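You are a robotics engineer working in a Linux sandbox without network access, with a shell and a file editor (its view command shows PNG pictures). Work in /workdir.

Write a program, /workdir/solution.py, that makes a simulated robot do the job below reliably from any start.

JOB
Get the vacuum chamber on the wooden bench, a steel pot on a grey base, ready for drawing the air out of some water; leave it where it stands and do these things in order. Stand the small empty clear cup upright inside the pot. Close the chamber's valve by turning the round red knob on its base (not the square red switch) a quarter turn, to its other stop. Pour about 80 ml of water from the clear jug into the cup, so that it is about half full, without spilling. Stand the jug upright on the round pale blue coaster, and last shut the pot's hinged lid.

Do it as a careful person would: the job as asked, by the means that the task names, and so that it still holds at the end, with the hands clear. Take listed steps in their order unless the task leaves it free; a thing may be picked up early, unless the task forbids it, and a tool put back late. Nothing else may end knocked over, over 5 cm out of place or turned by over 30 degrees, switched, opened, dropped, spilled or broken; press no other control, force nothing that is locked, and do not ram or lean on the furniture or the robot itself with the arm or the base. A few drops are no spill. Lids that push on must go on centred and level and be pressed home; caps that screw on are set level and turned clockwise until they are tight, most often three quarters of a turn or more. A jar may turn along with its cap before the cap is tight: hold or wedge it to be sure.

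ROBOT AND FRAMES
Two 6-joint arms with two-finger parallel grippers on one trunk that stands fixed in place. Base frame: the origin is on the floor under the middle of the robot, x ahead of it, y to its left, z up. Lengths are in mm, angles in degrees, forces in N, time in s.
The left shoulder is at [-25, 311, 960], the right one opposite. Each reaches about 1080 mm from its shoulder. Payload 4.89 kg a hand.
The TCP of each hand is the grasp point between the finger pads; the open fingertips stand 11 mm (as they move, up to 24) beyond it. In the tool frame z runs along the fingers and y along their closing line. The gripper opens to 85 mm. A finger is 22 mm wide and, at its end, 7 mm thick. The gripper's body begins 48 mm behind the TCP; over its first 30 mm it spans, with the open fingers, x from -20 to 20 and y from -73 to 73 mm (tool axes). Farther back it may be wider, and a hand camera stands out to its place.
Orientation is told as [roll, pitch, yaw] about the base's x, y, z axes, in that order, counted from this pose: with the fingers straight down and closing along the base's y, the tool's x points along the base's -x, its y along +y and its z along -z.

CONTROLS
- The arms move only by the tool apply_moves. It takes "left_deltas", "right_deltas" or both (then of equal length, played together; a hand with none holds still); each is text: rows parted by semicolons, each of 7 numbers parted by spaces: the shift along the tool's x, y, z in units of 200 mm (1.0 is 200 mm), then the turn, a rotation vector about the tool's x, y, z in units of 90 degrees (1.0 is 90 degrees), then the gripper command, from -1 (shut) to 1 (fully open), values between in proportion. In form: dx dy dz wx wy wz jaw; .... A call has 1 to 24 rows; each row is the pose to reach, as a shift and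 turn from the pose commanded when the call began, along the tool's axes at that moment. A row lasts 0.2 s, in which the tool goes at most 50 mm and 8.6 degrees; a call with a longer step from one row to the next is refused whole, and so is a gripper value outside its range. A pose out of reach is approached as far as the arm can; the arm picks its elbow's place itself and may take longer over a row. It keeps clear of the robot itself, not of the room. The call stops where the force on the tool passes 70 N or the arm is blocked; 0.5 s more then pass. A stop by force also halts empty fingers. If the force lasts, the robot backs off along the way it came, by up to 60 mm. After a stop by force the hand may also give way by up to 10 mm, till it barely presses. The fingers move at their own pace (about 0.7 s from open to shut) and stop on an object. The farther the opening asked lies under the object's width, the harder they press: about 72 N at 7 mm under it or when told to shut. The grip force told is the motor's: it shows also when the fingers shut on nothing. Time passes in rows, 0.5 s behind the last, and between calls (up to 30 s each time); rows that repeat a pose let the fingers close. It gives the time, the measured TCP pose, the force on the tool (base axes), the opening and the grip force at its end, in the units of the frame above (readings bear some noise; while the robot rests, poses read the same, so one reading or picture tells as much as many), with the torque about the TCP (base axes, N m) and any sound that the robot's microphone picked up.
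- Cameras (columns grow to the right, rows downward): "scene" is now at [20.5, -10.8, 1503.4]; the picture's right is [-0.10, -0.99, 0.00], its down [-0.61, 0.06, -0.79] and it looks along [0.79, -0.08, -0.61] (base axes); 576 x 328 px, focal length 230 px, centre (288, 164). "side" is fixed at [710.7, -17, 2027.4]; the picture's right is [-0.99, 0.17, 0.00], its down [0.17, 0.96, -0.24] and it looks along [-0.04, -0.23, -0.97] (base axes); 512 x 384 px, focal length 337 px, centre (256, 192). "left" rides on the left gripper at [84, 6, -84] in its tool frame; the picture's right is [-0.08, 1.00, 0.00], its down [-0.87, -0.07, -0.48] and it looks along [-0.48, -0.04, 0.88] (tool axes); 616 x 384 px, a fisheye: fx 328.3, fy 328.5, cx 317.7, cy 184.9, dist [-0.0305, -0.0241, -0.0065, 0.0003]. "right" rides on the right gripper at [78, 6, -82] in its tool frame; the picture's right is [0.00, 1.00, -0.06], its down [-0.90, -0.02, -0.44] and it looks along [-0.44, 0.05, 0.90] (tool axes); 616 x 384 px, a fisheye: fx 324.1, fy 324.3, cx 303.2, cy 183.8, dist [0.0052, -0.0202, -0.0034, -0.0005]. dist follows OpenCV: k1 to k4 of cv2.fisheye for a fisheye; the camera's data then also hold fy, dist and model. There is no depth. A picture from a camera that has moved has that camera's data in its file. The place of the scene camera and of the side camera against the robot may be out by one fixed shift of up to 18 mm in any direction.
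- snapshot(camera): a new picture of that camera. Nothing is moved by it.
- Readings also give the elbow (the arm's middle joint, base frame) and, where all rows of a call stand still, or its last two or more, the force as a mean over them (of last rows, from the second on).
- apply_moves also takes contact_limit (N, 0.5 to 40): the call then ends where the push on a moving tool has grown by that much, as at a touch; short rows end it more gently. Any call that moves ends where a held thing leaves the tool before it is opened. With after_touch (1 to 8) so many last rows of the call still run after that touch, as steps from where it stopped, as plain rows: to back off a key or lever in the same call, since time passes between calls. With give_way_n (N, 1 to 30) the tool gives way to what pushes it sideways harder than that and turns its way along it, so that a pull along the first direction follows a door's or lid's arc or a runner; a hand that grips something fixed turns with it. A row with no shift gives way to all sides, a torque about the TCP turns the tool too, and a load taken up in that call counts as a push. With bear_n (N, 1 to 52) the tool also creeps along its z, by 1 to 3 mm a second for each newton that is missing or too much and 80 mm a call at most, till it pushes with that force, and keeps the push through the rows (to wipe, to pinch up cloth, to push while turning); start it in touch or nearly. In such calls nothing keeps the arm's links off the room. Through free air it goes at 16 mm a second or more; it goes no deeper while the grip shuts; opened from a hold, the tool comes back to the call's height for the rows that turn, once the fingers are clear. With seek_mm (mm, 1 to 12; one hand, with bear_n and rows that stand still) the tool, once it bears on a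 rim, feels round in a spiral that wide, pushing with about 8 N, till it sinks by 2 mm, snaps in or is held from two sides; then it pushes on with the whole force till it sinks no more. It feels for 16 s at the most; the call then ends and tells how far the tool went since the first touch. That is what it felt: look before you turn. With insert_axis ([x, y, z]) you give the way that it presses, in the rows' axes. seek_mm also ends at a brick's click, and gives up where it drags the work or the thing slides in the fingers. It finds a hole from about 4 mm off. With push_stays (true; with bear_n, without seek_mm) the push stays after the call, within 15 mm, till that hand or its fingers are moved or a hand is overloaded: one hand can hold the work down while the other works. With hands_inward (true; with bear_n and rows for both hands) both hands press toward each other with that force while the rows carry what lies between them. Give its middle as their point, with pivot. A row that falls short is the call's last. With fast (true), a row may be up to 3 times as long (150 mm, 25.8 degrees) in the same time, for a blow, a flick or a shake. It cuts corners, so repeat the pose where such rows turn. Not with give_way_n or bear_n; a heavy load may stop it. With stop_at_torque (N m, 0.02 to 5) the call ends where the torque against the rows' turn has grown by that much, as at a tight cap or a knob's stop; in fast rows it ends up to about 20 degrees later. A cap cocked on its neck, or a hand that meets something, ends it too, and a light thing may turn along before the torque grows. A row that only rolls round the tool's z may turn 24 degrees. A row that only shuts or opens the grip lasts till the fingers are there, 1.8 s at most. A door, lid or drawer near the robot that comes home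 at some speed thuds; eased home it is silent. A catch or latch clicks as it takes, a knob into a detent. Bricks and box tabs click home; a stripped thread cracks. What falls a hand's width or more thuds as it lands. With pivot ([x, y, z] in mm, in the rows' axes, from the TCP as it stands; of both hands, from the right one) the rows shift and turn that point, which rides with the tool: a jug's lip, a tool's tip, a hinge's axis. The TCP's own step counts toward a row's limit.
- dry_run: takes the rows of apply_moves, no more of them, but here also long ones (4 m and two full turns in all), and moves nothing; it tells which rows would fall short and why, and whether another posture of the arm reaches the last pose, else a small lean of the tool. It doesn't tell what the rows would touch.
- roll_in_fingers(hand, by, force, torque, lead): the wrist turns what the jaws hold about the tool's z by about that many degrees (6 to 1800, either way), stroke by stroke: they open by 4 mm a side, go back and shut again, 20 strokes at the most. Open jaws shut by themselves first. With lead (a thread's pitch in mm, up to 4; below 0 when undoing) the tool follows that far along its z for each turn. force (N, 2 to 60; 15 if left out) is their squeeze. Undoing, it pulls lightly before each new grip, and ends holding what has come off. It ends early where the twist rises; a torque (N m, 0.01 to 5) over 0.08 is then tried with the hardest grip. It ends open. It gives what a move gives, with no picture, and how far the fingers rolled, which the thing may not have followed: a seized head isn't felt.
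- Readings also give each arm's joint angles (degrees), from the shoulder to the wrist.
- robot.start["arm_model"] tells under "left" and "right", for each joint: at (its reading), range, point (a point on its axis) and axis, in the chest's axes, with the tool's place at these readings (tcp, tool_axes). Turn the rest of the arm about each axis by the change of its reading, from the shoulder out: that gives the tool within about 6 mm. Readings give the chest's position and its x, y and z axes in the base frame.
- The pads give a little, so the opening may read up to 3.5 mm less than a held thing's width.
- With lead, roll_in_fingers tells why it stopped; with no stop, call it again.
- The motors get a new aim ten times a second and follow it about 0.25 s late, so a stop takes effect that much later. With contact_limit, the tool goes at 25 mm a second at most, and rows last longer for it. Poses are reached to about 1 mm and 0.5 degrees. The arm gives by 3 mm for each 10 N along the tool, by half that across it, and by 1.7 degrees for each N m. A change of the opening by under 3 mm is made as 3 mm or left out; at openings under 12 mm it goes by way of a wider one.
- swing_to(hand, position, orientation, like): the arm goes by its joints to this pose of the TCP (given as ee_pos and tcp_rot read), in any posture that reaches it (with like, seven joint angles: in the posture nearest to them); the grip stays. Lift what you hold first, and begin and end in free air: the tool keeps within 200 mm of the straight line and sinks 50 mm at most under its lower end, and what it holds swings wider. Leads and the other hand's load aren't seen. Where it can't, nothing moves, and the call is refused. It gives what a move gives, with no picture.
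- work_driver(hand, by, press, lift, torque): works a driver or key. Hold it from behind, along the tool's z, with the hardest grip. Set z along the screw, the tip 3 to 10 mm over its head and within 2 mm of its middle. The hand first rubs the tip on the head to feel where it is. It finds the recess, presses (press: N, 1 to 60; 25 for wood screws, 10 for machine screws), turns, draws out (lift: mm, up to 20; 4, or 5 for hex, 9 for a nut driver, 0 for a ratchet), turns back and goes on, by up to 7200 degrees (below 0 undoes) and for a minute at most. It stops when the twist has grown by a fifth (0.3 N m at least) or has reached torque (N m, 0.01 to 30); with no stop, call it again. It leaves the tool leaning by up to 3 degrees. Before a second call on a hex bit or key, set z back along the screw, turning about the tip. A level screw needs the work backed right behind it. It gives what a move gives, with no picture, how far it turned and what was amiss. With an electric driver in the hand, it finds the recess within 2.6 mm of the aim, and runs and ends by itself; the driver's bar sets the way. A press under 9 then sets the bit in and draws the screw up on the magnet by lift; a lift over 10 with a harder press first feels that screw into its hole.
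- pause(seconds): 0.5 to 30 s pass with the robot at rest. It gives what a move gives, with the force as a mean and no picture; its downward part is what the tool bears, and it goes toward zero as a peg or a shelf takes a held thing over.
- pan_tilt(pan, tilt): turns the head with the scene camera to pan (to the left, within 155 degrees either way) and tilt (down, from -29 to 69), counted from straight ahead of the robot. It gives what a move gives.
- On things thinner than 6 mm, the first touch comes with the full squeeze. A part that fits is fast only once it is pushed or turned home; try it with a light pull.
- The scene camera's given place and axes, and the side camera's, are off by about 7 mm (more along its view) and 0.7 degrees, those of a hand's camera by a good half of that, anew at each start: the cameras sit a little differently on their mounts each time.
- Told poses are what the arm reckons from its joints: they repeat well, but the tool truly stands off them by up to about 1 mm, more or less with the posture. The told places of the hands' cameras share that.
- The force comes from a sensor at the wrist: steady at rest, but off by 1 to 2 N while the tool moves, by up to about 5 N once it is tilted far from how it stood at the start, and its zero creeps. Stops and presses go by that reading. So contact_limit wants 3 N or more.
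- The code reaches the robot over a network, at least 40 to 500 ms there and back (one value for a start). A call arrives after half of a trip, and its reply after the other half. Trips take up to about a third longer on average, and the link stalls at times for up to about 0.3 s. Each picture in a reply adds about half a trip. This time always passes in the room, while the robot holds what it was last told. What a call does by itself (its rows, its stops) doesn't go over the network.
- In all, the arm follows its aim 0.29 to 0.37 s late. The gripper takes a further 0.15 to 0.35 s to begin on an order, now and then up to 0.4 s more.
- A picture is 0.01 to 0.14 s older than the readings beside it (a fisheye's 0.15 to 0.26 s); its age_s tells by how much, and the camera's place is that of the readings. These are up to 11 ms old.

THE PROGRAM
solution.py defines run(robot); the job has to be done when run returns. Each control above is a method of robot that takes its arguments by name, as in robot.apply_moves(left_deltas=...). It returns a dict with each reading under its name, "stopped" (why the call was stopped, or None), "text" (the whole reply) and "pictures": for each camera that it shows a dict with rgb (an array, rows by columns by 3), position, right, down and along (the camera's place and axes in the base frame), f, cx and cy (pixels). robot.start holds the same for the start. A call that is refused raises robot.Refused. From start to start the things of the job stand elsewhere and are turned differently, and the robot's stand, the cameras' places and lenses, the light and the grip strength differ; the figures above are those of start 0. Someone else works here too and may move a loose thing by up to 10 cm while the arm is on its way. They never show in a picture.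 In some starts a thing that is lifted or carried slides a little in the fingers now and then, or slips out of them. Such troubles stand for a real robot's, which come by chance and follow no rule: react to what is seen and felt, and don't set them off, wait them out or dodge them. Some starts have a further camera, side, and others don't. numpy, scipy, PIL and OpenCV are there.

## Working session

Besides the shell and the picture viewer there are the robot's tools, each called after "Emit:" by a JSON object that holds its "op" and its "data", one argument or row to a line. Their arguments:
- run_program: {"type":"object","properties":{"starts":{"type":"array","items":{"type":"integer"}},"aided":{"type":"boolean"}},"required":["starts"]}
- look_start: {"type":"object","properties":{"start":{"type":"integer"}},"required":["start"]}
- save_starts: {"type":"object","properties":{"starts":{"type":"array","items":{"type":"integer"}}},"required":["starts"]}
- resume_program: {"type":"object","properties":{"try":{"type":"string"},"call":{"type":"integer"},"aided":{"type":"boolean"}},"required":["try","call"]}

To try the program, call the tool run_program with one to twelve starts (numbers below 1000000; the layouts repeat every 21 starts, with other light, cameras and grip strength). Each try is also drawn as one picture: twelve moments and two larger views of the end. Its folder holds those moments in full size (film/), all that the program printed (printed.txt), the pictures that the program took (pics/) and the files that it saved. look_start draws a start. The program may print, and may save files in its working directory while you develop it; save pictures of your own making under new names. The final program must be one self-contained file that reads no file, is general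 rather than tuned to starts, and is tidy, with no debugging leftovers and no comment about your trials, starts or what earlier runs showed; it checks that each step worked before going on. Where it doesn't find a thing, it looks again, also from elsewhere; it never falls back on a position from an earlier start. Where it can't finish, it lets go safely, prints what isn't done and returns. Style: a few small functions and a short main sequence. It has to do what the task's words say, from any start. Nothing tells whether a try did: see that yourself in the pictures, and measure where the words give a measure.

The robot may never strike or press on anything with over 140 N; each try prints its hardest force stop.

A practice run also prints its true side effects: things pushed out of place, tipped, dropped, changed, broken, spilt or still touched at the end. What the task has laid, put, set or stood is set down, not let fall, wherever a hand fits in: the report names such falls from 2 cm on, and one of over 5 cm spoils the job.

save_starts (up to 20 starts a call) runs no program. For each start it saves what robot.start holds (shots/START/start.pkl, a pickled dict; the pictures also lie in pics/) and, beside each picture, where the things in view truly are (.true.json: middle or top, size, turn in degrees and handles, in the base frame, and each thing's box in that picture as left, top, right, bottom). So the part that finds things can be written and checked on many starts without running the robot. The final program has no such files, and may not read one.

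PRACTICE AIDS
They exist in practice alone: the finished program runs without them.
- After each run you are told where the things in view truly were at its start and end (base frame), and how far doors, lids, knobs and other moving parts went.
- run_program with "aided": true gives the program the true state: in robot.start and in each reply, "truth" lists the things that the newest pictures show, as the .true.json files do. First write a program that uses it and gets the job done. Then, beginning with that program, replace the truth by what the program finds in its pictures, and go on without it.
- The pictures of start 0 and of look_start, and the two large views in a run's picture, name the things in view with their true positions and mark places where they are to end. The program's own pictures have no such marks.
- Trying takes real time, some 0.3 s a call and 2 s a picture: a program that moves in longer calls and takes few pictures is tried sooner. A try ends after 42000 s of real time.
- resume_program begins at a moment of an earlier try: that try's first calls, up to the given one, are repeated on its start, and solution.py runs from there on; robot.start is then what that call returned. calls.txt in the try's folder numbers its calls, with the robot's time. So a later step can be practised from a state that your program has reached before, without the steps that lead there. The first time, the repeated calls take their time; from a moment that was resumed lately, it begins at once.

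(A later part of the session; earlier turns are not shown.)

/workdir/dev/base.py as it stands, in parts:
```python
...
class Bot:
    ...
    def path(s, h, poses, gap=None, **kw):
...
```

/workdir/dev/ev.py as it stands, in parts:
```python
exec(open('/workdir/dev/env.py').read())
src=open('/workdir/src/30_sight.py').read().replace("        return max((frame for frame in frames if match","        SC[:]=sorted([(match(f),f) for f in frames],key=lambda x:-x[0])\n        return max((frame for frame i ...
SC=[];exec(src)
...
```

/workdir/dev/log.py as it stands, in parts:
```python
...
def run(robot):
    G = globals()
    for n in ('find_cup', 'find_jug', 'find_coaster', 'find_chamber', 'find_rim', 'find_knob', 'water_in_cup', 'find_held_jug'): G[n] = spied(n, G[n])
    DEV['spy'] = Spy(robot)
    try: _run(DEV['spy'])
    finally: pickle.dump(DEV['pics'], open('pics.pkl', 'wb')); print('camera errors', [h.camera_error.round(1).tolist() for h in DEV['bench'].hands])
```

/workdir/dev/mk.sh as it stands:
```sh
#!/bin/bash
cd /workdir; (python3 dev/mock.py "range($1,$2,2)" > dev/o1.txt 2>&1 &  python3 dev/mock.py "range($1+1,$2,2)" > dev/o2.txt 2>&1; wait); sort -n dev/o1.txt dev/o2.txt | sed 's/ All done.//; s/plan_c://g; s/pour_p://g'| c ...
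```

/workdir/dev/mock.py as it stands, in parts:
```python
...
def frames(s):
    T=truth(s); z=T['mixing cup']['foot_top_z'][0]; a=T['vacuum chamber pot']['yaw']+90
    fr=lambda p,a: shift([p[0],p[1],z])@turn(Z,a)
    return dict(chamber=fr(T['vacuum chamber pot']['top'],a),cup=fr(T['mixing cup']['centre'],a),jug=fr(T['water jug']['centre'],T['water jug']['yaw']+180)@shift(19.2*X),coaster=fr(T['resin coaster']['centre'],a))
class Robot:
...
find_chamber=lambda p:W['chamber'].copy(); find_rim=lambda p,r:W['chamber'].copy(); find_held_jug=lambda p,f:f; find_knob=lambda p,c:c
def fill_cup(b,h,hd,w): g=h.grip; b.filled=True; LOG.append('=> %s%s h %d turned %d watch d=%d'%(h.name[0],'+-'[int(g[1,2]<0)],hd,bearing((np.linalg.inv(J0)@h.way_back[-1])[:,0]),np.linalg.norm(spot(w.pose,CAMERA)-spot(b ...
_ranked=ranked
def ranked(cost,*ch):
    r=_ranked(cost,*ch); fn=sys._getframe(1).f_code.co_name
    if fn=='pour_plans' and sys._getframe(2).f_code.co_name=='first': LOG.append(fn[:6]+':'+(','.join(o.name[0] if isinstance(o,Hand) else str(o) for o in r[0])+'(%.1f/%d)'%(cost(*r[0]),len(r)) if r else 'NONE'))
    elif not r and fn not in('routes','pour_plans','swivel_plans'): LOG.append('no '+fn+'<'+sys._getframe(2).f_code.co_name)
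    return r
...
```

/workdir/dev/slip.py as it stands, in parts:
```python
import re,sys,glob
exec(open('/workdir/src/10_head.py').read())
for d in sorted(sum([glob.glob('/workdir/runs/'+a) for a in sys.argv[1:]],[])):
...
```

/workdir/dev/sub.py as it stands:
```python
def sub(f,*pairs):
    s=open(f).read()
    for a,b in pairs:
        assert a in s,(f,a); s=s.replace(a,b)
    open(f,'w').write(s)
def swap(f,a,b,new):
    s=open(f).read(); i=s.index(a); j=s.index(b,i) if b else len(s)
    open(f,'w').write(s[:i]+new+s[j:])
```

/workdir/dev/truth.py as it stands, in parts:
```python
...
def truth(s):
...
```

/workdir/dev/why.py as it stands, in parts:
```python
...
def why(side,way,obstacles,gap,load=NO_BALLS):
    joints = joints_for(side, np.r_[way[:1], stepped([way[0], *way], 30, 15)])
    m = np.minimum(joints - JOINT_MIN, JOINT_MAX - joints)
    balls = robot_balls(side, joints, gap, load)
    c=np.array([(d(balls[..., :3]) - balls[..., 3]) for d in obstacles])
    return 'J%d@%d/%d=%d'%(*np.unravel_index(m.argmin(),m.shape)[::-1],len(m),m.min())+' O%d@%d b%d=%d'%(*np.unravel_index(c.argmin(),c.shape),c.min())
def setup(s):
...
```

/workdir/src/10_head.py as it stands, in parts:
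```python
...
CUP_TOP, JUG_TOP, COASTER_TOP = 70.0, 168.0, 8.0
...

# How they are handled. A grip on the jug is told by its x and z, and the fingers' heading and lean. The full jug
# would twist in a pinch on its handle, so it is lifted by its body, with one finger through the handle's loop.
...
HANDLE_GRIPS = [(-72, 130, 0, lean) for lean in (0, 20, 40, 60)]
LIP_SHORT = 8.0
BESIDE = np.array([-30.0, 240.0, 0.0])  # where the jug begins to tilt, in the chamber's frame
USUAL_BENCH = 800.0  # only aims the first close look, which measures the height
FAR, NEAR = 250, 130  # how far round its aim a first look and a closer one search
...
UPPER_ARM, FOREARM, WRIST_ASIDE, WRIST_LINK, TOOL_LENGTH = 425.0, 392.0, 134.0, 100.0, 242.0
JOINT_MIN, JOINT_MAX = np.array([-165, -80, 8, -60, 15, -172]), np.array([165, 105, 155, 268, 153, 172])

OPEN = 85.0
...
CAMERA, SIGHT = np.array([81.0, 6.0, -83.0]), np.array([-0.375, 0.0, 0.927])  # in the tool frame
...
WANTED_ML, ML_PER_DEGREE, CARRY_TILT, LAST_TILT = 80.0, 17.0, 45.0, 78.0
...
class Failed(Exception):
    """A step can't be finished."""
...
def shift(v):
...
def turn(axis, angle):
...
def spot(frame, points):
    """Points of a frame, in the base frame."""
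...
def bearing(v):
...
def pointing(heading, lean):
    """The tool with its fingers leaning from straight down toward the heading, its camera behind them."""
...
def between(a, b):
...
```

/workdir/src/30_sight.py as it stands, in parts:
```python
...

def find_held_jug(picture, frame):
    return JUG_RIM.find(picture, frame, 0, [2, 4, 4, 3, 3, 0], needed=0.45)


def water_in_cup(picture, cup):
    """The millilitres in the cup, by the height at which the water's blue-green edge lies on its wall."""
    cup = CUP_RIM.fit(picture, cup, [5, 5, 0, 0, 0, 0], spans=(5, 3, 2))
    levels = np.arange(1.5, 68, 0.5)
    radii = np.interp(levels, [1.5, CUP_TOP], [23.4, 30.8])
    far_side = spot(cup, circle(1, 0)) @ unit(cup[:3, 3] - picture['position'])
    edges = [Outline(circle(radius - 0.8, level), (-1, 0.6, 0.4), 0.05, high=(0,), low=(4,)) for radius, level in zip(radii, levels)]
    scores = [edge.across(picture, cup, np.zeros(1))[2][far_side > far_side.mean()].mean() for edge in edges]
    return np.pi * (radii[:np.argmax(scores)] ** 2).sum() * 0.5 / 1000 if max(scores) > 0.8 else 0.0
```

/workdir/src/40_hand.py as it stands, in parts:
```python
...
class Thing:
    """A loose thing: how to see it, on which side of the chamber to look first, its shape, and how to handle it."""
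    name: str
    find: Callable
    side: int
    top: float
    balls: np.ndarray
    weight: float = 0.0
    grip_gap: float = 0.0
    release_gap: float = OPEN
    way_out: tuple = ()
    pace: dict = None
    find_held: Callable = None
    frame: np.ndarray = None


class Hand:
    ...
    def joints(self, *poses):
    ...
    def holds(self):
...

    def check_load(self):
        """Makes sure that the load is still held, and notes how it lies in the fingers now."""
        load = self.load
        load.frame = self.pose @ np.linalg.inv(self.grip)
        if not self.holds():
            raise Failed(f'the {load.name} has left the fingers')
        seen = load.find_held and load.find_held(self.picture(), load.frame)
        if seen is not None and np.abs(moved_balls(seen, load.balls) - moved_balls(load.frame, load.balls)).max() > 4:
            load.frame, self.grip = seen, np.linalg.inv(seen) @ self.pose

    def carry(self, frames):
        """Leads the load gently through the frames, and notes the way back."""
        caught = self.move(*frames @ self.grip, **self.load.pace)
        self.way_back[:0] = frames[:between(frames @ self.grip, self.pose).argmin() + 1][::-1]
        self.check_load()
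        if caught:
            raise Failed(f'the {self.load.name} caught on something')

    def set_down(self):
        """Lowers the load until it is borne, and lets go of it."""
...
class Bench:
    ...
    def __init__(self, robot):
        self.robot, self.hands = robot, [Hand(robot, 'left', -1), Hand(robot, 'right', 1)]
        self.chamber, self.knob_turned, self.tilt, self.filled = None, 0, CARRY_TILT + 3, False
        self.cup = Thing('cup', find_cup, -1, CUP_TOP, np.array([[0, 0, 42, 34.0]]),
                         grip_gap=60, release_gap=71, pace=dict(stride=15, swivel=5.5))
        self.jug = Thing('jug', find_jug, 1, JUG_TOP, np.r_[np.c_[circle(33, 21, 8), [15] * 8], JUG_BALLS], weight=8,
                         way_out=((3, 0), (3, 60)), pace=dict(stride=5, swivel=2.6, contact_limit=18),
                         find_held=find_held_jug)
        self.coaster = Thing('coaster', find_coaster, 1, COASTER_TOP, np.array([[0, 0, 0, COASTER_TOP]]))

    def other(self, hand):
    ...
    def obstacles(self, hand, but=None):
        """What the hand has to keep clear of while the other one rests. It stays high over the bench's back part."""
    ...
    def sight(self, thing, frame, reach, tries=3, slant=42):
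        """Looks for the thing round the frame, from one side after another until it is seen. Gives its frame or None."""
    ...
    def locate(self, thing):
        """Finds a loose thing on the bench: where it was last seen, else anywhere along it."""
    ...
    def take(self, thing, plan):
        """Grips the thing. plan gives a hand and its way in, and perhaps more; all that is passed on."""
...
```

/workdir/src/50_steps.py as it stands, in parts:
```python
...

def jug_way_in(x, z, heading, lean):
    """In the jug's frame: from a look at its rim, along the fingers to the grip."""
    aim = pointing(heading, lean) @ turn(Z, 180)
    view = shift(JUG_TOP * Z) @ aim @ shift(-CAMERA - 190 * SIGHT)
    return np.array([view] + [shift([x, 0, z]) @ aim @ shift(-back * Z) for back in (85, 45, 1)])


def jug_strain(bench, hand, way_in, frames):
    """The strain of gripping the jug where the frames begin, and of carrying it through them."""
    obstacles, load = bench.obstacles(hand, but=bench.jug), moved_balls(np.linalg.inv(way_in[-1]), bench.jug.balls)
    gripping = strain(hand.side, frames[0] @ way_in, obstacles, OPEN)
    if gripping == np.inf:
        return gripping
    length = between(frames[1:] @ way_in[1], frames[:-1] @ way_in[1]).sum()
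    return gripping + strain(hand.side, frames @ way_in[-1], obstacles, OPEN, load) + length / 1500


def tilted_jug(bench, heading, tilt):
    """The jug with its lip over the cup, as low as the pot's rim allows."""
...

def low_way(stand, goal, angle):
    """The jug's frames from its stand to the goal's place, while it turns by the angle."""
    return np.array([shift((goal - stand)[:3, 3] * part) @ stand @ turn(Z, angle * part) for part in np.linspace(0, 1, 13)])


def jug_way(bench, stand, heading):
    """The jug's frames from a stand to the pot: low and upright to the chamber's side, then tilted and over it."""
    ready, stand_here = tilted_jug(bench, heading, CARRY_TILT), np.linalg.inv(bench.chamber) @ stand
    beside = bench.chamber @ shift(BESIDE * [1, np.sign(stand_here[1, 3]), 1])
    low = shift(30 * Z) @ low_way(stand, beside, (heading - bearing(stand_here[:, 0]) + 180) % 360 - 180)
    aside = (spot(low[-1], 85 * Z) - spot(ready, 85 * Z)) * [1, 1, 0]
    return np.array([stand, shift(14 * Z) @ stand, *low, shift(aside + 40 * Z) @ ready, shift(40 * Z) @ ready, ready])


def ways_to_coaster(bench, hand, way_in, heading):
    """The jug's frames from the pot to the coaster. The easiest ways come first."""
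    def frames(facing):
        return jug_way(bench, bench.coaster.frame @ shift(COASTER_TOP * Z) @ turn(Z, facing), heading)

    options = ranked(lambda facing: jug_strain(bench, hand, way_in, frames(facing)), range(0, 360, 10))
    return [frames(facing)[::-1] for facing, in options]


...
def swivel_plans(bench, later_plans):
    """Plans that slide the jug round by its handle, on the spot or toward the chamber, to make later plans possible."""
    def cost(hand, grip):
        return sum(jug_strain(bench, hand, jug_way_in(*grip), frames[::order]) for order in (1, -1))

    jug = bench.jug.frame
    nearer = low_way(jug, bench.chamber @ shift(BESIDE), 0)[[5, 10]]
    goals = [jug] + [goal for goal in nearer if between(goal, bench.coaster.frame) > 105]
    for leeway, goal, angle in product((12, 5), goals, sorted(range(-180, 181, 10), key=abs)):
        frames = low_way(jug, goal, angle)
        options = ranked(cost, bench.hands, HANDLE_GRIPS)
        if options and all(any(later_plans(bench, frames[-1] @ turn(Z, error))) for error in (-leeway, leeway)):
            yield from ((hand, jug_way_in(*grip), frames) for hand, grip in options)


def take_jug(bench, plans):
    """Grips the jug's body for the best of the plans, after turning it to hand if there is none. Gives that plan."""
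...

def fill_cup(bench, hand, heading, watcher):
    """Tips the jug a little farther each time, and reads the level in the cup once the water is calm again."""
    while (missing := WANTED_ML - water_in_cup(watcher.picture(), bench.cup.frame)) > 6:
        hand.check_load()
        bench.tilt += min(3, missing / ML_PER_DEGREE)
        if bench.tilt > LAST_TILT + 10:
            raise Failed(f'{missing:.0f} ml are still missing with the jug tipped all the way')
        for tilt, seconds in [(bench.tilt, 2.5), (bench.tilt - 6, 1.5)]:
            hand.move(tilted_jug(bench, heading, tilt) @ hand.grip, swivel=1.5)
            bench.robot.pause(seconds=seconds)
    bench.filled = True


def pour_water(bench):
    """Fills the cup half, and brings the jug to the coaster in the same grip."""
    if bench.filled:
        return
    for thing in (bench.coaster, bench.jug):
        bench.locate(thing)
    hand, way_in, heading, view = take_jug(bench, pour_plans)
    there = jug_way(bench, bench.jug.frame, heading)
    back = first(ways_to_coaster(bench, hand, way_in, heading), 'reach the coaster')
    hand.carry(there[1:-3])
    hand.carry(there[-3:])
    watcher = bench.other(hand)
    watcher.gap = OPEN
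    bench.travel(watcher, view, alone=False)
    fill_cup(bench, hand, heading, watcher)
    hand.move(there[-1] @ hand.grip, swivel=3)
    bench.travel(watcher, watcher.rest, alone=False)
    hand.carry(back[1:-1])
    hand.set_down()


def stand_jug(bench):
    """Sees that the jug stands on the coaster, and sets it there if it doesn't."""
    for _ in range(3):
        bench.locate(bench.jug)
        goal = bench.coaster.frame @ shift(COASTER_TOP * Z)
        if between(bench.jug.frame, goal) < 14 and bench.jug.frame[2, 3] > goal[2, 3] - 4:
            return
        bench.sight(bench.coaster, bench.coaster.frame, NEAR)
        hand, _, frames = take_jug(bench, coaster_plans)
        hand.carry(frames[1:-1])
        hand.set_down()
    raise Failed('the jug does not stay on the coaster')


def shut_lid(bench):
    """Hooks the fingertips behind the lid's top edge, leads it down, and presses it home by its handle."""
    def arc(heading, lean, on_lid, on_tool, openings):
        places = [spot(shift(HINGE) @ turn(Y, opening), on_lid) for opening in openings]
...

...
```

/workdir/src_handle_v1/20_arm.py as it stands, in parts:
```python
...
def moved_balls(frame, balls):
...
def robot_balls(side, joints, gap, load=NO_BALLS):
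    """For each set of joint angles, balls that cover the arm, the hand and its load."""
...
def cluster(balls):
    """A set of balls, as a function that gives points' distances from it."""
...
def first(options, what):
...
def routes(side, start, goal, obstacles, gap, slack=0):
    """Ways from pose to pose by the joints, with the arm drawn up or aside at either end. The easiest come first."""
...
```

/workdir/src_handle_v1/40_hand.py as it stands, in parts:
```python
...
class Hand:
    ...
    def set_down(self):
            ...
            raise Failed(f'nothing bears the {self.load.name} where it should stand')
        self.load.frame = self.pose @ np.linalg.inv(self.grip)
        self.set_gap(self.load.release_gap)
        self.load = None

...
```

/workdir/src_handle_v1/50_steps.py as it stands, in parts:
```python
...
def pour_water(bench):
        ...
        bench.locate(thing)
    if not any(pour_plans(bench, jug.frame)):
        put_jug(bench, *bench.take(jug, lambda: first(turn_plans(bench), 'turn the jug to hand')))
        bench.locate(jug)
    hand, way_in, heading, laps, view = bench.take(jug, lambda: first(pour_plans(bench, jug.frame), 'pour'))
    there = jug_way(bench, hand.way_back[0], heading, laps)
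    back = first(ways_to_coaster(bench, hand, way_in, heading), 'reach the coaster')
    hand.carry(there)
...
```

```bash
cd /workdir && python3 - <<'EOF'
import sys; sys.path.insert(0,'dev')
from truth import truth
import numpy as np
for n in ('water jug','mixing cup','resin coaster'):
    S=np.array([truth(s)[n]['size'] for s in range(40)]); print(n,S.min(0),S.max(0))
from sub import *
swap('src/10_head.py','# How they are handled.','LIP_SHORT','''# How they are handled. The full jug would twist in a pinch on its handle, so the fingers go round its body: from
# above to move it, and with one finger through the handle's loop to pour. They only just fit, so they slide on from
# the side. A way in is a list of the TCP's distances from the jug's axis and its heights.
CUP_GRIP = 59.0
FROM_ABOVE, THROUGH_LOOP = [(30, 200), (30, 150), (0, 150)], [(80, 147), (42, 133), (1, 118)]
''')
swap('src/50_steps.py','def jug_way_in','def jug_strain','''def jug_way_in(stations, heading, lean):
    """The tool's poses in the jug's frame, from a look at its rim to the grip."""
    view = shift(JUG_TOP * Z) @ pointing(0, min(lean, 20)) @ shift(-CAMERA - 190 * SIGHT)
    return turn(Z, heading) @ [view, *[shift([-far, 0, high]) @ pointing(0, lean) for far, high in stations]]


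''')
swap('src/50_steps.py','def ways_to_coaster','def fill_cup','''def way_from_pot(bench, hand, way_in, heading):
    """The jug's frames from the pot onto the coaster, or back to its stand if the grip doesn't allow that."""
    def frames(facing):
        return jug_way(bench, bench.coaster.frame @ shift(COASTER_TOP * Z) @ turn(Z, facing), heading)

    options = ranked(lambda facing: jug_strain(bench, hand, way_in, frames(facing)), range(0, 360, 10))
    return (frames(*options[0]) if options else jug_way(bench, bench.jug.frame, heading))[::-1]


def pour_plans(bench, stand):
    """Each plan is a hand, its way in, the spout's heading, and the other hand's view of the cup."""
    def frames(heading):
        return np.r_[jug_way(bench, stand, heading), [tilted_jug(bench, heading, tilt) for tilt in (55, 66, LAST_TILT)]]

    def cost(hand, side, heading):
        return jug_strain(bench, hand, jug_way_in(THROUGH_LOOP, side, 70), frames(heading))

    for hand, side, heading in ranked(cost, bench.hands, (90, -90), range(-110, 111, 10)):
        way_in, watcher = jug_way_in(THROUGH_LOOP, side, 70), bench.other(hand)
        busy = cluster(robot_balls(hand.side, hand.joints(*frames(heading)[-4:] @ way_in[-1]), OPEN,
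                                   moved_balls(np.linalg.inv(way_in[-1]), bench.jug.balls)) + [0, 0, 0, 8])
        views = bench.views([watcher], spot(bench.cup.frame, 45 * Z), [260, 320, 400], (24, 38), busy=[busy])
        for _, view in views[:8]:
            if list(routes(watcher.side, watcher.rest, view, [*bench.obstacles(watcher, bench.jug), busy], OPEN)):
                yield hand, way_in, heading, view


def moving_plans(bench, place, angles):
    """Each plan is a hand, its way in from above, and the jug's frames to the place, turning by one of the angles."""
    def frames(angle):
        way = low_way(bench.jug.frame, place, angle)
        return np.array([way[0], *shift(24 * Z) @ way, shift(14 * Z) @ way[-1], way[-1]])

    def cost(hand, heading, lean, angle):
        return jug_strain(bench, hand, jug_way_in(FROM_ABOVE, heading, lean), frames(angle)) + abs(lean) / 50

    for hand, heading, lean, angle in ranked(cost, bench.hands, (0, 30, -30, 180, 150, -150), (0, 15, -15), angles):
        yield hand, jug_way_in(FROM_ABOVE, heading, lean), frames(angle)


def turning_plans(bench):
    """Plans that turn the jug, on the spot or nearer to the chamber, until a hand can take it for pouring."""
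    jug = bench.jug.frame
    nearer = low_way(jug, bench.chamber @ shift(BESIDE), 0)[[5, 10]]
    places = [jug] + [place for place in nearer if between(place, bench.coaster.frame) > 105]
    for leeway, place, angle in product((12, 5), places, sorted(range(-180, 181, 10), key=abs)):
        if all(any(pour_plans(bench, place @ turn(Z, angle + error))) for error in (-leeway, leeway)):
            yield from moving_plans(bench, place, [angle])


def move_jug(bench, plans):
    hand, _, frames = bench.take(bench.jug, lambda: first(plans(), 'move the jug'))
    hand.carry(bench.jug.frame @ np.linalg.inv(frames[0]) @ frames[1:-1])
    hand.set_down()
    bench.locate(bench.jug)


''')
sub('src/50_steps.py',('''    hand, way_in, heading, view = take_jug(bench, pour_plans)
    there = jug_way(bench, bench.jug.frame, heading)
    back = first(ways_to_coaster(bench, hand, way_in, heading), 'reach the coaster')
    hand.carry(there[1:-3])
    hand.carry(there[-3:])
''','''    if not any(pour_plans(bench, jug.frame)):
        move_jug(bench, lambda: turning_plans(bench))
    hand, way_in, heading, view = bench.take(jug, lambda: first(pour_plans(bench, jug.frame), 'pour from the jug'))
    there, back = jug_way(bench, jug.frame, heading), way_from_pot(bench, hand, way_in, heading)
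    hand.carry(there[1:])
'''),('''    for thing in (bench.coaster, bench.jug):
''','''    jug = bench.jug
    for thing in (bench.coaster, jug):
'''))
swap('src/50_steps.py','def stand_jug','def shut_lid','''def stand_jug(bench):
    """Sees that the jug stands on the coaster, and sets it there if it doesn't."""
    def goal():
        return bench.coaster.frame @ shift(COASTER_TOP * Z)

    bench.locate(bench.jug)
    for _ in range(3):
        if between(bench.jug.frame, goal()) < 14 and bench.jug.frame[2, 3] > goal()[2, 3] - 4:
            return
        bench.sight(bench.coaster, bench.coaster.frame, NEAR)
        move_jug(bench, lambda: moving_plans(bench, goal(), range(-90, 91, 30)))
    raise Failed('the jug does not stay on the coaster')


''')
swap('src/40_hand.py','    def check_load','    def carry','''    def check_load(self):
        if not self.holds():
            raise Failed(f'the {self.load.name} has left the fingers')

''')
sub('src/40_hand.py',("    find_held: Callable = None\n",""),("contact_limit=18),\n                         find_held=find_held_jug)","contact_limit=18))"),
("        self.check_load()\n        if caught","        self.load.frame = self.pose @ np.linalg.inv(self.grip)\n        self.check_load()\n        if caught"))
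swap('src/30_sight.py','def find_held_jug','def water_in_cup','')
sub('dev/log.py',(", 'find_held_jug')",")"))
sub('dev/mock.py',("'swivel_plans'","'moving_plans'"),("bearing((np.linalg.inv(J0)@h.way_back[-1])[:,0])","bearing((np.linalg.inv(J0)@h.way_back[-1])[:,0]),between(J0,h.way_back[-1])"),("turned %d","turned %d moved %d"))
EOF
time dev/mk.sh 0 21
```

```text
water jug [140.  95. 168.] [140.  95. 168.]
mixing cup [66. 64. 70.] [66. 64. 70.]
resin coaster [90. 90.  8.] [90. 90.  8.]
0 t 334 cpu 22 (20, '12 travel') l,-90,30(3.0/8) => l- h 30 turned 0 moved 0 watch d=319
1 t 354 cpu 23 (10, '12 travel') l,-90,50(2.5/9) => l- h 50 turned 0 moved 0 watch d=319
2 t 315 cpu 23 (14, '14 pour_water') r,90,-70(2.2/9) => r+ h -70 turned 0 moved 0 watch d=319
3 t 369 cpu 34 (31, '12 pour_water') l,-90,0(3.4/1) => l- h 0 turned -119 moved 0 watch d=259
4 t 332 cpu 24 (-9, '12 travel') l,-90,50(3.6/7) => l- h 50 turned 0 moved 0 watch d=319
5 t 300 cpu 26 (20, '9 pour_water') r,90,-70(4.1/3) => r+ h -70 turned 0 moved 0 watch d=319
6 t 265 cpu 102 (36, '6 look') no views<sight no views<pour_plans pour_water: no way to move the jug Not done: pour water, stand jug, shut lid
7 t 310 cpu 22 (12, '12 look') l,90,-100(2.0/2) => l+ h -100 turned 0 moved 0 watch d=259
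8 t 433 cpu 102 (24, '6 take') NONE pour_water: no way to pour from the jug Not done: pour water, stand jug, shut lid
9 t 309 cpu 23 (-1, '12 travel') l,90,-100(2.1/3) => l+ h -100 turned 0 moved 0 watch d=259
10 t 371 cpu 33 (31, '12 pour_water') l,-90,0(2.9/1) => l- h 0 turned -70 moved 0 watch d=259
11 t 387 cpu 27 (24, '12 travel') r,-90,80(1.6/4) => r- h 80 turned -39 moved 0 watch d=319
12 t 329 cpu 21 (24, '14 pour_water') r,90,-90(1.5/4) => r+ h -90 turned 0 moved 0 watch d=319
13 t 317 cpu 22 (-2, '12 travel') l,90,-110(4.0/2) => l+ h -110 turned 0 moved 0 watch d=259
14 t 255 cpu 113 (23, '1 close_valve') no views<pour_plans pour_water: no way to move the jug Not done: pour water, stand jug, shut lid
15 t 369 cpu 26 (20, '9 travel') l,-90,0(3.5/3) => l- h 0 turned -89 moved 0 watch d=259
16 t 306 cpu 24 (34, '9 look') l,90,-110(4.1/1) => l+ h -110 turned 0 moved 0 watch d=319
17 t 234 cpu 152 (31, '10 look') no views<pour_plans pour_water: no way to move the jug Not done: pour water, stand jug, shut lid
18 t 341 cpu 22 (5, '12 look') l,-90,60(2.2/7) no views<pour_plans => l- h 80 turned 0 moved 0 watch d=319
19 t 311 cpu 21 (12, '12 look') l,90,-100(1.6/3) => l+ h -100 turned 0 moved 0 watch d=259
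20 t 314 cpu 24 (-11, '12 travel') l,90,-100(4.2/1) => l+ h -100 turned 0 moved 0 watch d=259
real	8m30.822s
user	14m41.845s
sys	0m0.255s
```

```bash
cd /workdir && cat > dev/f7.py <<'EOF'
exec(open('/workdir/dev/why.py').read())
for s in eval(sys.argv[1]):
    b=setup(s); print(s); hand=b.hands[0]; O=b.obstacles(hand,b.jug); w=jug_way_in(THROUGH_LOOP,-90,70); load=moved_balls(np.linalg.inv(w[-1]),b.jug.balls)
    for a in (0,20):
        st=shift(b.jug.frame[:3,3])@turn(Z,bearing(b.chamber[:,0])+a)
        for h in (0,20,40,60,80):
            F=jug_way(b,st,h); T=np.array([tilted_jug(b,h,t) for t in (45,55,66,78)])
            busy=cluster(robot_balls(hand.side, hand.joints(*T @ w[-1]), OPEN,load) + [0, 0, 0, 8])
            nv=len(b.views([b.other(hand)], spot(b.cup.frame, 45 * Z), [260, 320, 400], (24, 38), busy=[busy])) if a==0 else ''
            print('  ',a,h,'| low',why(-1,F[:-3]@w[-1],O,85,load),'| rise',why(-1,F[-4:]@w[-1],O,85,load),'| pour',why(-1,T@w[-1],O,85,load),'views',nv)
EOF
python3 dev/f7.py "[6,8,14,17]"
```

```text
6
   0 0 | low J4@4/5=8 O3@0 b34=6 | rise J4@12/16=0 O8@15 b42=18 | pour J4@3/4=-10 O8@3 b25=11 views 0
   0 20 | low J2@4/5=0 O3@0 b34=6 | rise J4@7/17=0 O8@16 b42=18 | pour J4@3/4=10 O8@3 b25=11 views 0
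   0 40 | low J2@3/5=-4 O3@0 b34=6 | rise J2@0/18=-3 O8@17 b42=18 | pour J3@3/4=26 O8@3 b25=11 views 0
   0 60 | low J2@4/7=-6 O3@0 b34=6 | rise J2@2/19=-2 O8@18 b42=18 | pour J3@3/4=27 O8@3 b25=11 views 0
   0 80 | low J2@4/8=-8 O3@0 b34=6 | rise J2@4/19=0 O8@18 b42=18 | pour J4@0/4=32 O8@3 b25=11 views 0
   20 0 | low J2@0/5=0 O3@0 b34=5 | rise J4@12/16=0 O8@15 b42=18 | pour J4@3/4=-10 O8@3 b25=11 views 
   20 20 | low J2@3/5=0 O3@0 b34=5 | rise J4@7/17=0 O8@16 b42=18 | pour J4@3/4=10 O8@3 b25=11 views 
   20 40 | low J2@3/5=-6 O3@0 b34=5 | rise J2@0/18=-3 O8@17 b42=18 | pour J3@3/4=26 O8@3 b25=11 views 
   20 60 | low J2@2/5=-8 O3@0 b34=5 | rise J2@2/19=-2 O8@18 b42=18 | pour J3@3/4=27 O8@3 b25=11 views 
   20 80 | low J2@3/7=-9 O3@0 b34=5 | rise J2@4/19=0 O8@18 b42=18 | pour J4@0/4=32 O8@3 b25=11 views 
8
   0 0 | low J2@5/6=10 O3@0 b34=6 | rise J4@14/16=0 O8@15 b42=18 | pour J4@3/4=-6 O8@3 b25=11 views 50
   0 20 | low J2@5/6=-1 O3@0 b34=6 | rise J2@0/17=-1 O8@16 b42=18 | pour J4@3/4=3 O8@3 b25=11 views 25
   0 40 | low J2@5/6=-7 O0@5 b6=-71 | rise J2@0/18=-7 O0@0 b6=-71 | pour J2@1/4=13 O8@3 b25=11 views 20
   0 60 | low J1@6/7=-62 O3@6 b6=-225 | rise J1@0/19=-62 O3@0 b6=-225 | pour J3@3/4=15 O8@3 b25=11 views 29
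   0 80 | low J1@6/8=-72 O3@6 b6=-265 | rise J2@2/19=-24 O0@5 b6=-26 | pour J3@3/4=22 O8@3 b25=11 views 47
   20 0 | low J2@0/6=6 O3@0 b34=6 | rise J4@14/16=0 O8@15 b42=18 | pour J4@3/4=-6 O8@3 b25=11 views 
   20 20 | low J2@5/6=-1 O3@0 b34=6 | rise J2@0/17=-1 O8@16 b42=18 | pour J4@3/4=3 O8@3 b25=11 views 
   20 40 | low J2@5/6=-7 O0@5 b6=-71 | rise J2@0/18=-7 O0@0 b6=-71 | pour J2@1/4=13 O8@3 b25=11 views 
   20 60 | low J1@5/6=-62 O3@5 b6=-225 | rise J1@0/19=-62 O3@0 b6=-225 | pour J3@3/4=15 O8@3 b25=11 views 
   20 80 | low J1@5/7=-73 O3@5 b6=-268 | rise J2@2/19=-24 O0@5 b6=-26 | pour J3@3/4=22 O8@3 b25=11 views 
14
   0 0 | low J5@0/8=6 O3@0 b34=6 | rise J4@14/16=0 O8@15 b42=18 | pour J4@3/4=-5 O8@3 b25=11 views 47
   0 20 | low J2@7/8=-1 O3@0 b34=6 | rise J2@0/17=-1 O8@16 b42=18 | pour J4@3/4=2 O8@3 b25=11 views 27
   0 40 | low J1@7/8=-4 O0@7 b7=-22 | rise J2@10/18=-7 O0@1 b7=-33 | pour J2@1/4=9 O8@3 b25=11 views 20
   0 60 | low J1@7/8=-67 O3@7 b6=-247 | rise J1@0/19=-67 O3@0 b6=-247 | pour J3@3/4=13 O8@3 b25=11 views 31
   0 80 | low J1@6/8=-73 O3@6 b6=-269 | rise J3@1/19=-75 O6@1 b6=-76 | pour J3@3/4=20 O8@3 b25=11 views 43
   20 0 | low J2@7/8=8 O3@0 b34=5 | rise J4@14/16=0 O8@15 b42=18 | pour J4@3/4=-5 O8@3 b25=11 views 
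   20 20 | low J2@7/8=-1 O3@0 b34=5 | rise J2@0/17=-1 O8@16 b42=18 | pour J4@3/4=2 O8@3 b25=11 views 
   20 40 | low J1@7/8=-4 O0@6 b7=-41 | rise J2@10/18=-7 O0@1 b7=-33 | pour J2@1/4=9 O8@3 b25=11 views 
   20 60 | low J1@7/8=-67 O3@7 b6=-247 | rise J1@0/19=-67 O3@0 b6=-247 | pour J3@3/4=13 O8@3 b25=11 views 
   20 80 | low J1@6/8=-79 O3@6 b6=-287 | rise J3@1/19=-75 O6@1 b6=-76 | pour J3@3/4=20 O8@3 b25=11 views 
17
   0 0 | low J5@0/9=0 O3@0 b34=5 | rise J4@14/16=0 O8@15 b42=18 | pour J4@3/4=-1 O8@3 b25=11 views 47
   0 20 | low J5@0/9=0 O3@0 b34=5 | rise J4@12/17=0 O8@16 b42=18 | pour J4@3/4=-3 O8@3 b25=11 views 27
   0 40 | low J2@7/9=-3 O0@7 b7=5 | rise J2@11/18=-6 O0@1 b7=-34 | pour J2@1/4=6 O8@3 b25=11 views 18
   0 60 | low J1@8/9=-43 O3@8 b6=-120 | rise J1@0/19=-43 O3@0 b6=-120 | pour J3@3/4=9 O8@3 b25=11 views 28
   0 80 | low J1@8/9=-92 O3@8 b6=-307 | rise J1@0/19=-92 O3@0 b6=-307 | pour J3@3/4=17 O8@3 b25=11 views 41
   20 0 | low J5@0/9=2 O3@0 b34=5 | rise J4@14/16=0 O8@15 b42=18 | pour J4@3/4=-1 O8@3 b25=11 views 
   20 20 | low J2@8/9=0 O3@0 b34=5 | rise J4@12/17=0 O8@16 b42=18 | pour J4@3/4=-3 O8@3 b25=11 views 
   20 40 | low J2@7/9=-3 O3@0 b34=5 | rise J2@11/18=-6 O0@1 b7=-34 | pour J2@1/4=6 O8@3 b25=11 views 
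   20 60 | low J1@8/9=-43 O3@8 b6=-120 | rise J1@0/19=-43 O3@0 b6=-120 | pour J3@3/4=9 O8@3 b25=11 views 
   20 80 | low J1@8/9=-92 O3@8 b6=-307 | rise J1@0/19=-92 O3@0 b6=-307 | pour J3@3/4=17 O8@3 b25=11 views 
```

```bash
cd /workdir && python3 - <<'EOF'
import sys; sys.path.insert(0,'dev')
from sub import *
sub('src/10_head.py',('[-30.0, 240.0, 0.0]','[10.0, 240.0, 0.0]'))
swap('src/50_steps.py','def jug_way(','def moving_plans','''def jug_way(bench, stand, heading, entry):
    """The jug's frames from a stand to the pot. It goes low and upright to the chamber's side, comes in tilted with
    its spout at most entry degrees off the hinge, and swings round the cup to the heading."""
    stand_here, entry = np.linalg.inv(bench.chamber) @ stand, np.clip(heading, -entry, entry)
    beside = bench.chamber @ shift(BESIDE * [1, np.sign(stand_here[1, 3]), 1])
    low = shift(30 * Z) @ low_way(stand, beside, (entry - bearing(stand_here[:, 0]) + 180) % 360 - 180)
    high = shift(40 * Z) @ [tilted_jug(bench, swing, CARRY_TILT) for swing in np.linspace(entry, heading, 7)]
    aside = (spot(low[-1], 85 * Z) - spot(high[0], 85 * Z)) * [1, 1, 0]
    return np.array([stand, shift(14 * Z) @ stand, *low, shift(aside) @ high[0], *high, shift(-40 * Z) @ high[-1]])


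def way_from_pot(bench, hand, way_in, course):
    """The jug's frames from the pot onto the coaster, or back to its stand if the grip doesn't allow that."""
    def frames(facing):
        return jug_way(bench, bench.coaster.frame @ shift(COASTER_TOP * Z) @ turn(Z, facing), *course)

    options = ranked(lambda facing: jug_strain(bench, hand, way_in, frames(facing)), range(0, 360, 10))
    return (frames(*options[0]) if options else jug_way(bench, bench.jug.frame, *course))[::-1]


def cup_views(bench, hand, grip, heading):
    """Poses from which the other hand sees into the cup while this one pours."""
    watcher, load = bench.other(hand), moved_balls(np.linalg.inv(grip), bench.jug.balls)
    busy = cluster(robot_balls(hand.side, hand.joints(*tipping(bench, heading) @ grip), OPEN, load) + [0, 0, 0, 8])
    for _, view in bench.views([watcher], spot(bench.cup.frame, 45 * Z), [260, 320, 400, 480], (24, 45), busy=[busy])[:8]:
        if list(routes(watcher.side, watcher.rest, view, [*bench.obstacles(watcher, bench.jug), busy], OPEN)):
            yield view


def pour_plans(bench, stand):
    """Each plan is a hand, its way in, the jug's course (heading and entry), and the other hand's view of the cup."""
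    def cost(hand, side, heading, entry):
        frames = np.r_[jug_way(bench, stand, heading, entry), tipping(bench, heading)]
        return jug_strain(bench, hand, jug_way_in(THROUGH_LOOP, side, 70), frames)

    for hand, side, heading, entry in ranked(cost, bench.hands, (90, -90), range(-110, 111, 10), (15, 110)):
        way_in = jug_way_in(THROUGH_LOOP, side, 70)
        for view in cup_views(bench, hand, way_in[-1], heading):
            yield hand, way_in, (heading, entry), view


''')
sub('src/50_steps.py',('def low_way','''def tipping(bench, heading):
    return np.array([tilted_jug(bench, heading, tilt) for tilt in np.linspace(CARRY_TILT, LAST_TILT, 4)])


def low_way'''),
('hand, way_in, heading, view = bench.take','hand, way_in, course, view = bench.take'),
('jug_way(bench, jug.frame, heading), way_from_pot(bench, hand, way_in, heading)','jug_way(bench, jug.frame, *course), way_from_pot(bench, hand, way_in, course)'),
('    fill_cup(bench, hand, heading, watcher)\n','    fill_cup(bench, hand, course[0], watcher)\n'))
EOF
(python3 dev/mock.py "[6,8,3]" > dev/o1.txt 2>&1 &  python3 dev/mock.py "[14,17,10]" > dev/o2.txt 2>&1; wait); cat dev/o1.txt dev/o2.txt | cut -c1-250
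```

```text
Still running in the background as job /tmp/bash_jobs.1000/a4145b7610ec (pid 5411).
```

```bash
cd /workdir && cat dev/o1.txt dev/o2.txt | cut -c1-250; kill -- -$(cat /tmp/bash_jobs.1000/a4145b7610ec/pid); cat > dev/f7.py <<'EOF'
exec(open('/workdir/dev/why.py').read())
for s in eval(sys.argv[1]):
    b=setup(s); print(s); hand=b.hands[0]; O=b.obstacles(hand,b.jug); w=jug_way_in(THROUGH_LOOP,-90,70); load=moved_balls(np.linalg.inv(w[-1]),b.jug.balls)
    for a in (-10,0,10,20,30,40):
        st=shift(b.jug.frame[:3,3])@turn(Z,bearing(b.chamber[:,0])+a)
        for h in (70,):
            F=jug_way(b,st,h,15)
            print('  ',a,h,'| in',why(-1,st@w,O,85),'| low',why(-1,F[:-9]@w[-1],O,85,load),'| rise',why(-1,F[-10:]@w[-1],O,85,load))
EOF
python3 dev/f7.py "[6,14,17]"
```

```text
6 t 259 cpu 452 (27, '12 look') no views<sight no views<cup_views pour_water: no way to move the jug Not done: pour water, stand jug, shut lid
14 t 243 cpu 250 (30, '9 look') no views<cup_views pour_water: no way to move the jug Not done: pour water, stand jug, shut lid
17 t 373 cpu 66 (20, '12 clear_hands') no views<cup_views pour_p:l,90,-20,110(5.1/5) => l+ h -40 turned 109 moved 0 watch d=399 All done.
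10 t 371 cpu 33 (31, '12 pour_water') pour_p:l,-90,0,15(3.7/2) => l- h 0 turned -70 moved 0 watch d=259 All done.
6
   -10 70 | in J5@5/8=15 O6@4 b17=40 | low J4@4/5=5 O3@0 b34=5 | rise J4@8/21=0 O8@20 b42=18
   0 70 | in J4@7/8=15 O3@7 b31=42 | low J4@4/5=5 O3@0 b34=6 | rise J4@8/21=0 O8@20 b42=18
   10 70 | in J2@7/8=8 O3@7 b31=42 | low J4@4/5=5 O3@0 b34=5 | rise J4@8/21=0 O8@20 b42=18
   20 70 | in J2@7/8=0 O3@7 b31=42 | low J2@0/5=0 O3@0 b34=5 | rise J4@8/21=0 O8@20 b42=18
   30 70 | in J2@7/8=-9 O3@7 b31=42 | low J2@0/5=-9 O3@0 b34=5 | rise J4@8/21=0 O8@20 b42=18
   40 70 | in J2@6/8=-17 O3@7 b31=42 | low J2@0/5=-12 O3@0 b34=6 | rise J4@8/21=0 O8@20 b42=18
14
   -10 70 | in J5@5/8=2 O6@4 b17=-24 | low J2@7/8=3 O6@0 b17=-12 | rise J4@12/21=0 O8@20 b42=18
   0 70 | in J5@5/8=4 O6@5 b24=9 | low J2@7/8=3 O3@0 b34=6 | rise J4@12/21=0 O8@20 b42=18
   10 70 | in J5@5/8=6 O6@7 b24=16 | low J2@7/8=3 O3@0 b34=6 | rise J4@12/21=0 O8@20 b42=18
   20 70 | in J5@5/8=7 O6@7 b24=25 | low J2@7/8=3 O3@0 b34=5 | rise J4@12/21=0 O8@20 b42=18
   30 70 | in J2@7/8=6 O6@7 b22=34 | low J2@7/8=3 O3@0 b34=6 | rise J4@12/21=0 O8@20 b42=18
   40 70 | in J2@7/8=0 O0@1 b6=28 | low J2@0/8=0 O3@0 b34=6 | rise J4@12/21=0 O8@20 b42=18
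17
   -10 70 | in J5@5/8=-2 O3@7 b31=42 | low J5@0/10=-1 O3@0 b34=6 | rise J4@13/21=0 O8@20 b42=18
   0 70 | in J5@5/8=-1 O3@7 b31=42 | low J5@0/10=0 O3@0 b34=5 | rise J4@13/21=0 O8@20 b42=18
   10 70 | in J5@5/8=0 O3@7 b31=42 | low J5@0/10=0 O3@0 b34=6 | rise J4@13/21=0 O8@20 b42=18
   20 70 | in J5@5/8=0 O3@7 b31=42 | low J5@0/10=2 O3@0 b34=5 | rise J4@13/21=0 O8@20 b42=18
   30 70 | in J5@5/8=0 O3@7 b31=42 | low J5@0/10=3 O3@0 b34=6 | rise J4@13/21=0 O8@20 b42=18
   40 70 | in J5@5/8=0 O0@0 b7=18 | low J2@0/10=2 O3@0 b34=5 | rise J4@13/21=0 O8@20 b42=18
```

```bash
cd /workdir && sed -i 's/-60, 15, -172/-60, 8, -172/' src/10_head.py && cat > dev/f8.py <<'EOF'
exec(open('/workdir/dev/why.py').read())
b=setup(6); P=spot(b.cup.frame,45*Z); L,R=b.hands; inv=np.linalg.inv(b.chamber)
V=b.views([R],P,[260,320,400,480],(24,45)); print(len(V))
for _,v in V[::max(1,len(V)//14)]: print(spot(inv@v,CAMERA).round(),spot(inv@v,0*Z).round(),R.joints(v).round(),round(np.degrees(np.arccos(-v[2,:3]@SIGHT))))
for sg,hs in ((90,(-110,-50,-40,-30)),(-90,(20,40,60,80,90))):
  for h in hs:
    g=jug_way_in(THROUGH_LOOP,sg,70)[-1]; load=moved_balls(np.linalg.inv(g), b.jug.balls)
    busy = cluster(robot_balls(-1, L.joints(*tipping(b, h) @ g), OPEN, load) + [0, 0, 0, 8])
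    def cl(v):
        B=robot_balls(1,R.joints(v),85)[0]; d=np.linalg.norm(spot(v,CAMERA)-P); S=moved_balls(v,np.array([[*CAMERA + far * SIGHT, far / 7] for far in range(40, int(d+1) - 85, 25)]))
        return int((busy(B[:,:3])-B[:,3]).min()),int((busy(S[:,:3])-S[:,3]).min())
    print(sg,h,why(-1,tipping(b,h)@g,b.obstacles(L,b.jug),85,load),max((cl(v) for _,v in V),key=min))
EOF
python3 dev/f8.py
```

```text
43
[-139.   16.  320.] [-104.  -27.  218.] [[ 36.  53.  50. 141.  63. 105.]] 33
[-112.   83.  320.] [-104.   29.  218.] [[ 46.  52.  53. 150.  90. 135.]] 33
[-129.  -54.  320.] [-101.    5.  224.] [[  44.   52.   52.  149.   89. -136.]] 33
[-171.   20.  371.] [-136.  -23.  269.] [[ 35.  46.  56. 139.  63. 105.]] 33
[-138.  102.  371.] [-130.   48.  269.] [[ 47.  46.  57. 148.  91. 136.]] 33
[-171.  -23.  371.] [-128.   27.  275.] [[  49.   48.   52.  144.  103. -122.]] 33
[-107.  135.  371.] [-113.   80.  269.] [[ 53.  52.  46. 140. 106. 151.]] 33
[-183.   53.  358.] [-118.   -8.  283.] [[ 39.  55.  28. 108.  73.  58.]] 37
[ -85. -111.  320.] [-90. -46. 224.] [[  35.   56.   44.  137.   63. -166.]] 33
[-162. -101.  358.] [-106.  -26.  289.] [[ 42.  57.  25. 112.  88. -93.]] 37
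[-200.   79.  438.] [-178.   29.  336.] [[ 41.  36.  64. 143.  77. 122.]] 33
[-213.   28.  438.] [-159.   64.  342.] [[  54.   46.   45.  128.  117. -105.]] 33
[-105. -137.  371.] [-109.  -72.  275.] [[  32.   51.   45.  132.   61. -168.]] 33
[-69. 158. 371.] [-88. 106. 269.] [[ 57.  65.  18. 120. 118. 167.]] 33
[-131. -171.  438.] [-135. -106.  342.] [[  30.   47.   43.  125.   60. -171.]] 33
90 -110 J4@3/4=11 O9@0 b42=5 (39, 34)
90 -50 J4@0/4=1 O8@3 b21=11 (-39, -37)
90 -40 J4@0/4=9 O8@3 b21=11 (-41, -41)
90 -30 J4@0/4=17 O8@3 b21=11 (-38, -37)
-90 20 J4@3/4=17 O8@3 b25=11 (-28, -32)
-90 40 J3@3/4=26 O8@3 b25=11 (-16, -38)
-90 60 J3@3/4=27 O8@3 b25=11 (-33, -37)
-90 80 J4@0/4=32 O8@3 b25=11 (-19, -9)
-90 90 J4@0/4=20 O8@3 b25=11 (-22, -17)
```

```bash
cd /workdir && python3 - <<'EOF'
import sys; sys.path.insert(0,'dev')
from sub import *
sub('dev/why.py',("    return 'J%d","    ff = np.linalg.norm(balls[:, 18:, None, :3] - balls[:, None, 9:14, :3], axis=-1) - balls[:, 18:, 3:] - 40\n    return 'F%d '%ff.min()+'J%d"))
EOF
cat > dev/f7.py <<'EOF'
exec(open('/workdir/dev/why.py').read())
for s in eval(sys.argv[1]):
    b=setup(s); print(s); hand=b.hands[0]; O=b.obstacles(hand,b.jug); w=jug_way_in(THROUGH_LOOP,90,70); load=moved_balls(np.linalg.inv(w[-1]),b.jug.balls)
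    for a in (-30,-20,-10,0,10,20,30):
        st=shift(b.jug.frame[:3,3])@turn(Z,bearing(b.chamber[:,0])+a-90)
        for h in (-110,):
            F=jug_way(b,st,h,110)
            print('  ',a,h,'| in',why(-1,st@w,O,85),'| low',why(-1,F[:-9]@w[-1],O,85,load),'| rise',why(-1,F[-10:]@w[-1],O,85,load),hand.joints(st@w[1]).round())
EOF
python3 dev/f7.py "[6]"
```

```text
6
   -30 -110 | in F73 J1@5/8=-48 O3@5 b6=-159 | low F69 J3@0/5=-12 O3@0 b34=6 | rise F14 J2@0/12=5 O9@10 b42=5 [[-111. -124.  164.   44.   20.  -86.]]
   -20 -110 | in F65 J3@5/8=-65 O0@4 b7=-51 | low F65 J3@0/5=-11 O3@0 b34=5 | rise F14 J2@0/12=5 O9@10 b42=5 [[ -87. -157.  174.   74.   40.  -26.]]
   -10 -110 | in F54 J2@4/8=-15 O3@7 b15=37 | low F57 J2@1/5=-4 O3@0 b34=5 | rise F14 J2@0/12=5 O9@10 b42=5 [[-34.  48. 170. 288.  97.   3.]]
   0 -110 | in F45 J2@4/8=-6 O3@7 b15=39 | low F52 J2@1/5=0 O3@0 b34=5 | rise F14 J2@0/12=5 O9@10 b42=5 [[-14.  32. 161. 259. 125.  15.]]
   10 -110 | in F39 J2@4/8=0 O3@7 b31=42 | low F43 J2@2/5=4 O3@0 b34=6 | rise F14 J2@0/12=5 O9@10 b42=5 [[ -4.  27. 154. 237. 143.  28.]]
   20 -110 | in F27 J4@4/8=1 O3@7 b31=42 | low F40 J2@4/5=5 O3@0 b34=6 | rise F14 J2@0/12=5 O9@10 b42=5 [[  0.  23. 149. 211. 154.  47.]]
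   30 -110 | in F17 J4@5/8=-5 O3@7 b31=42 | low F25 J4@0/6=0 O3@0 b34=5 | rise F14 J2@0/12=5 O9@10 b42=5 [[  2.  16. 143. 174. 159.  74.]]
```

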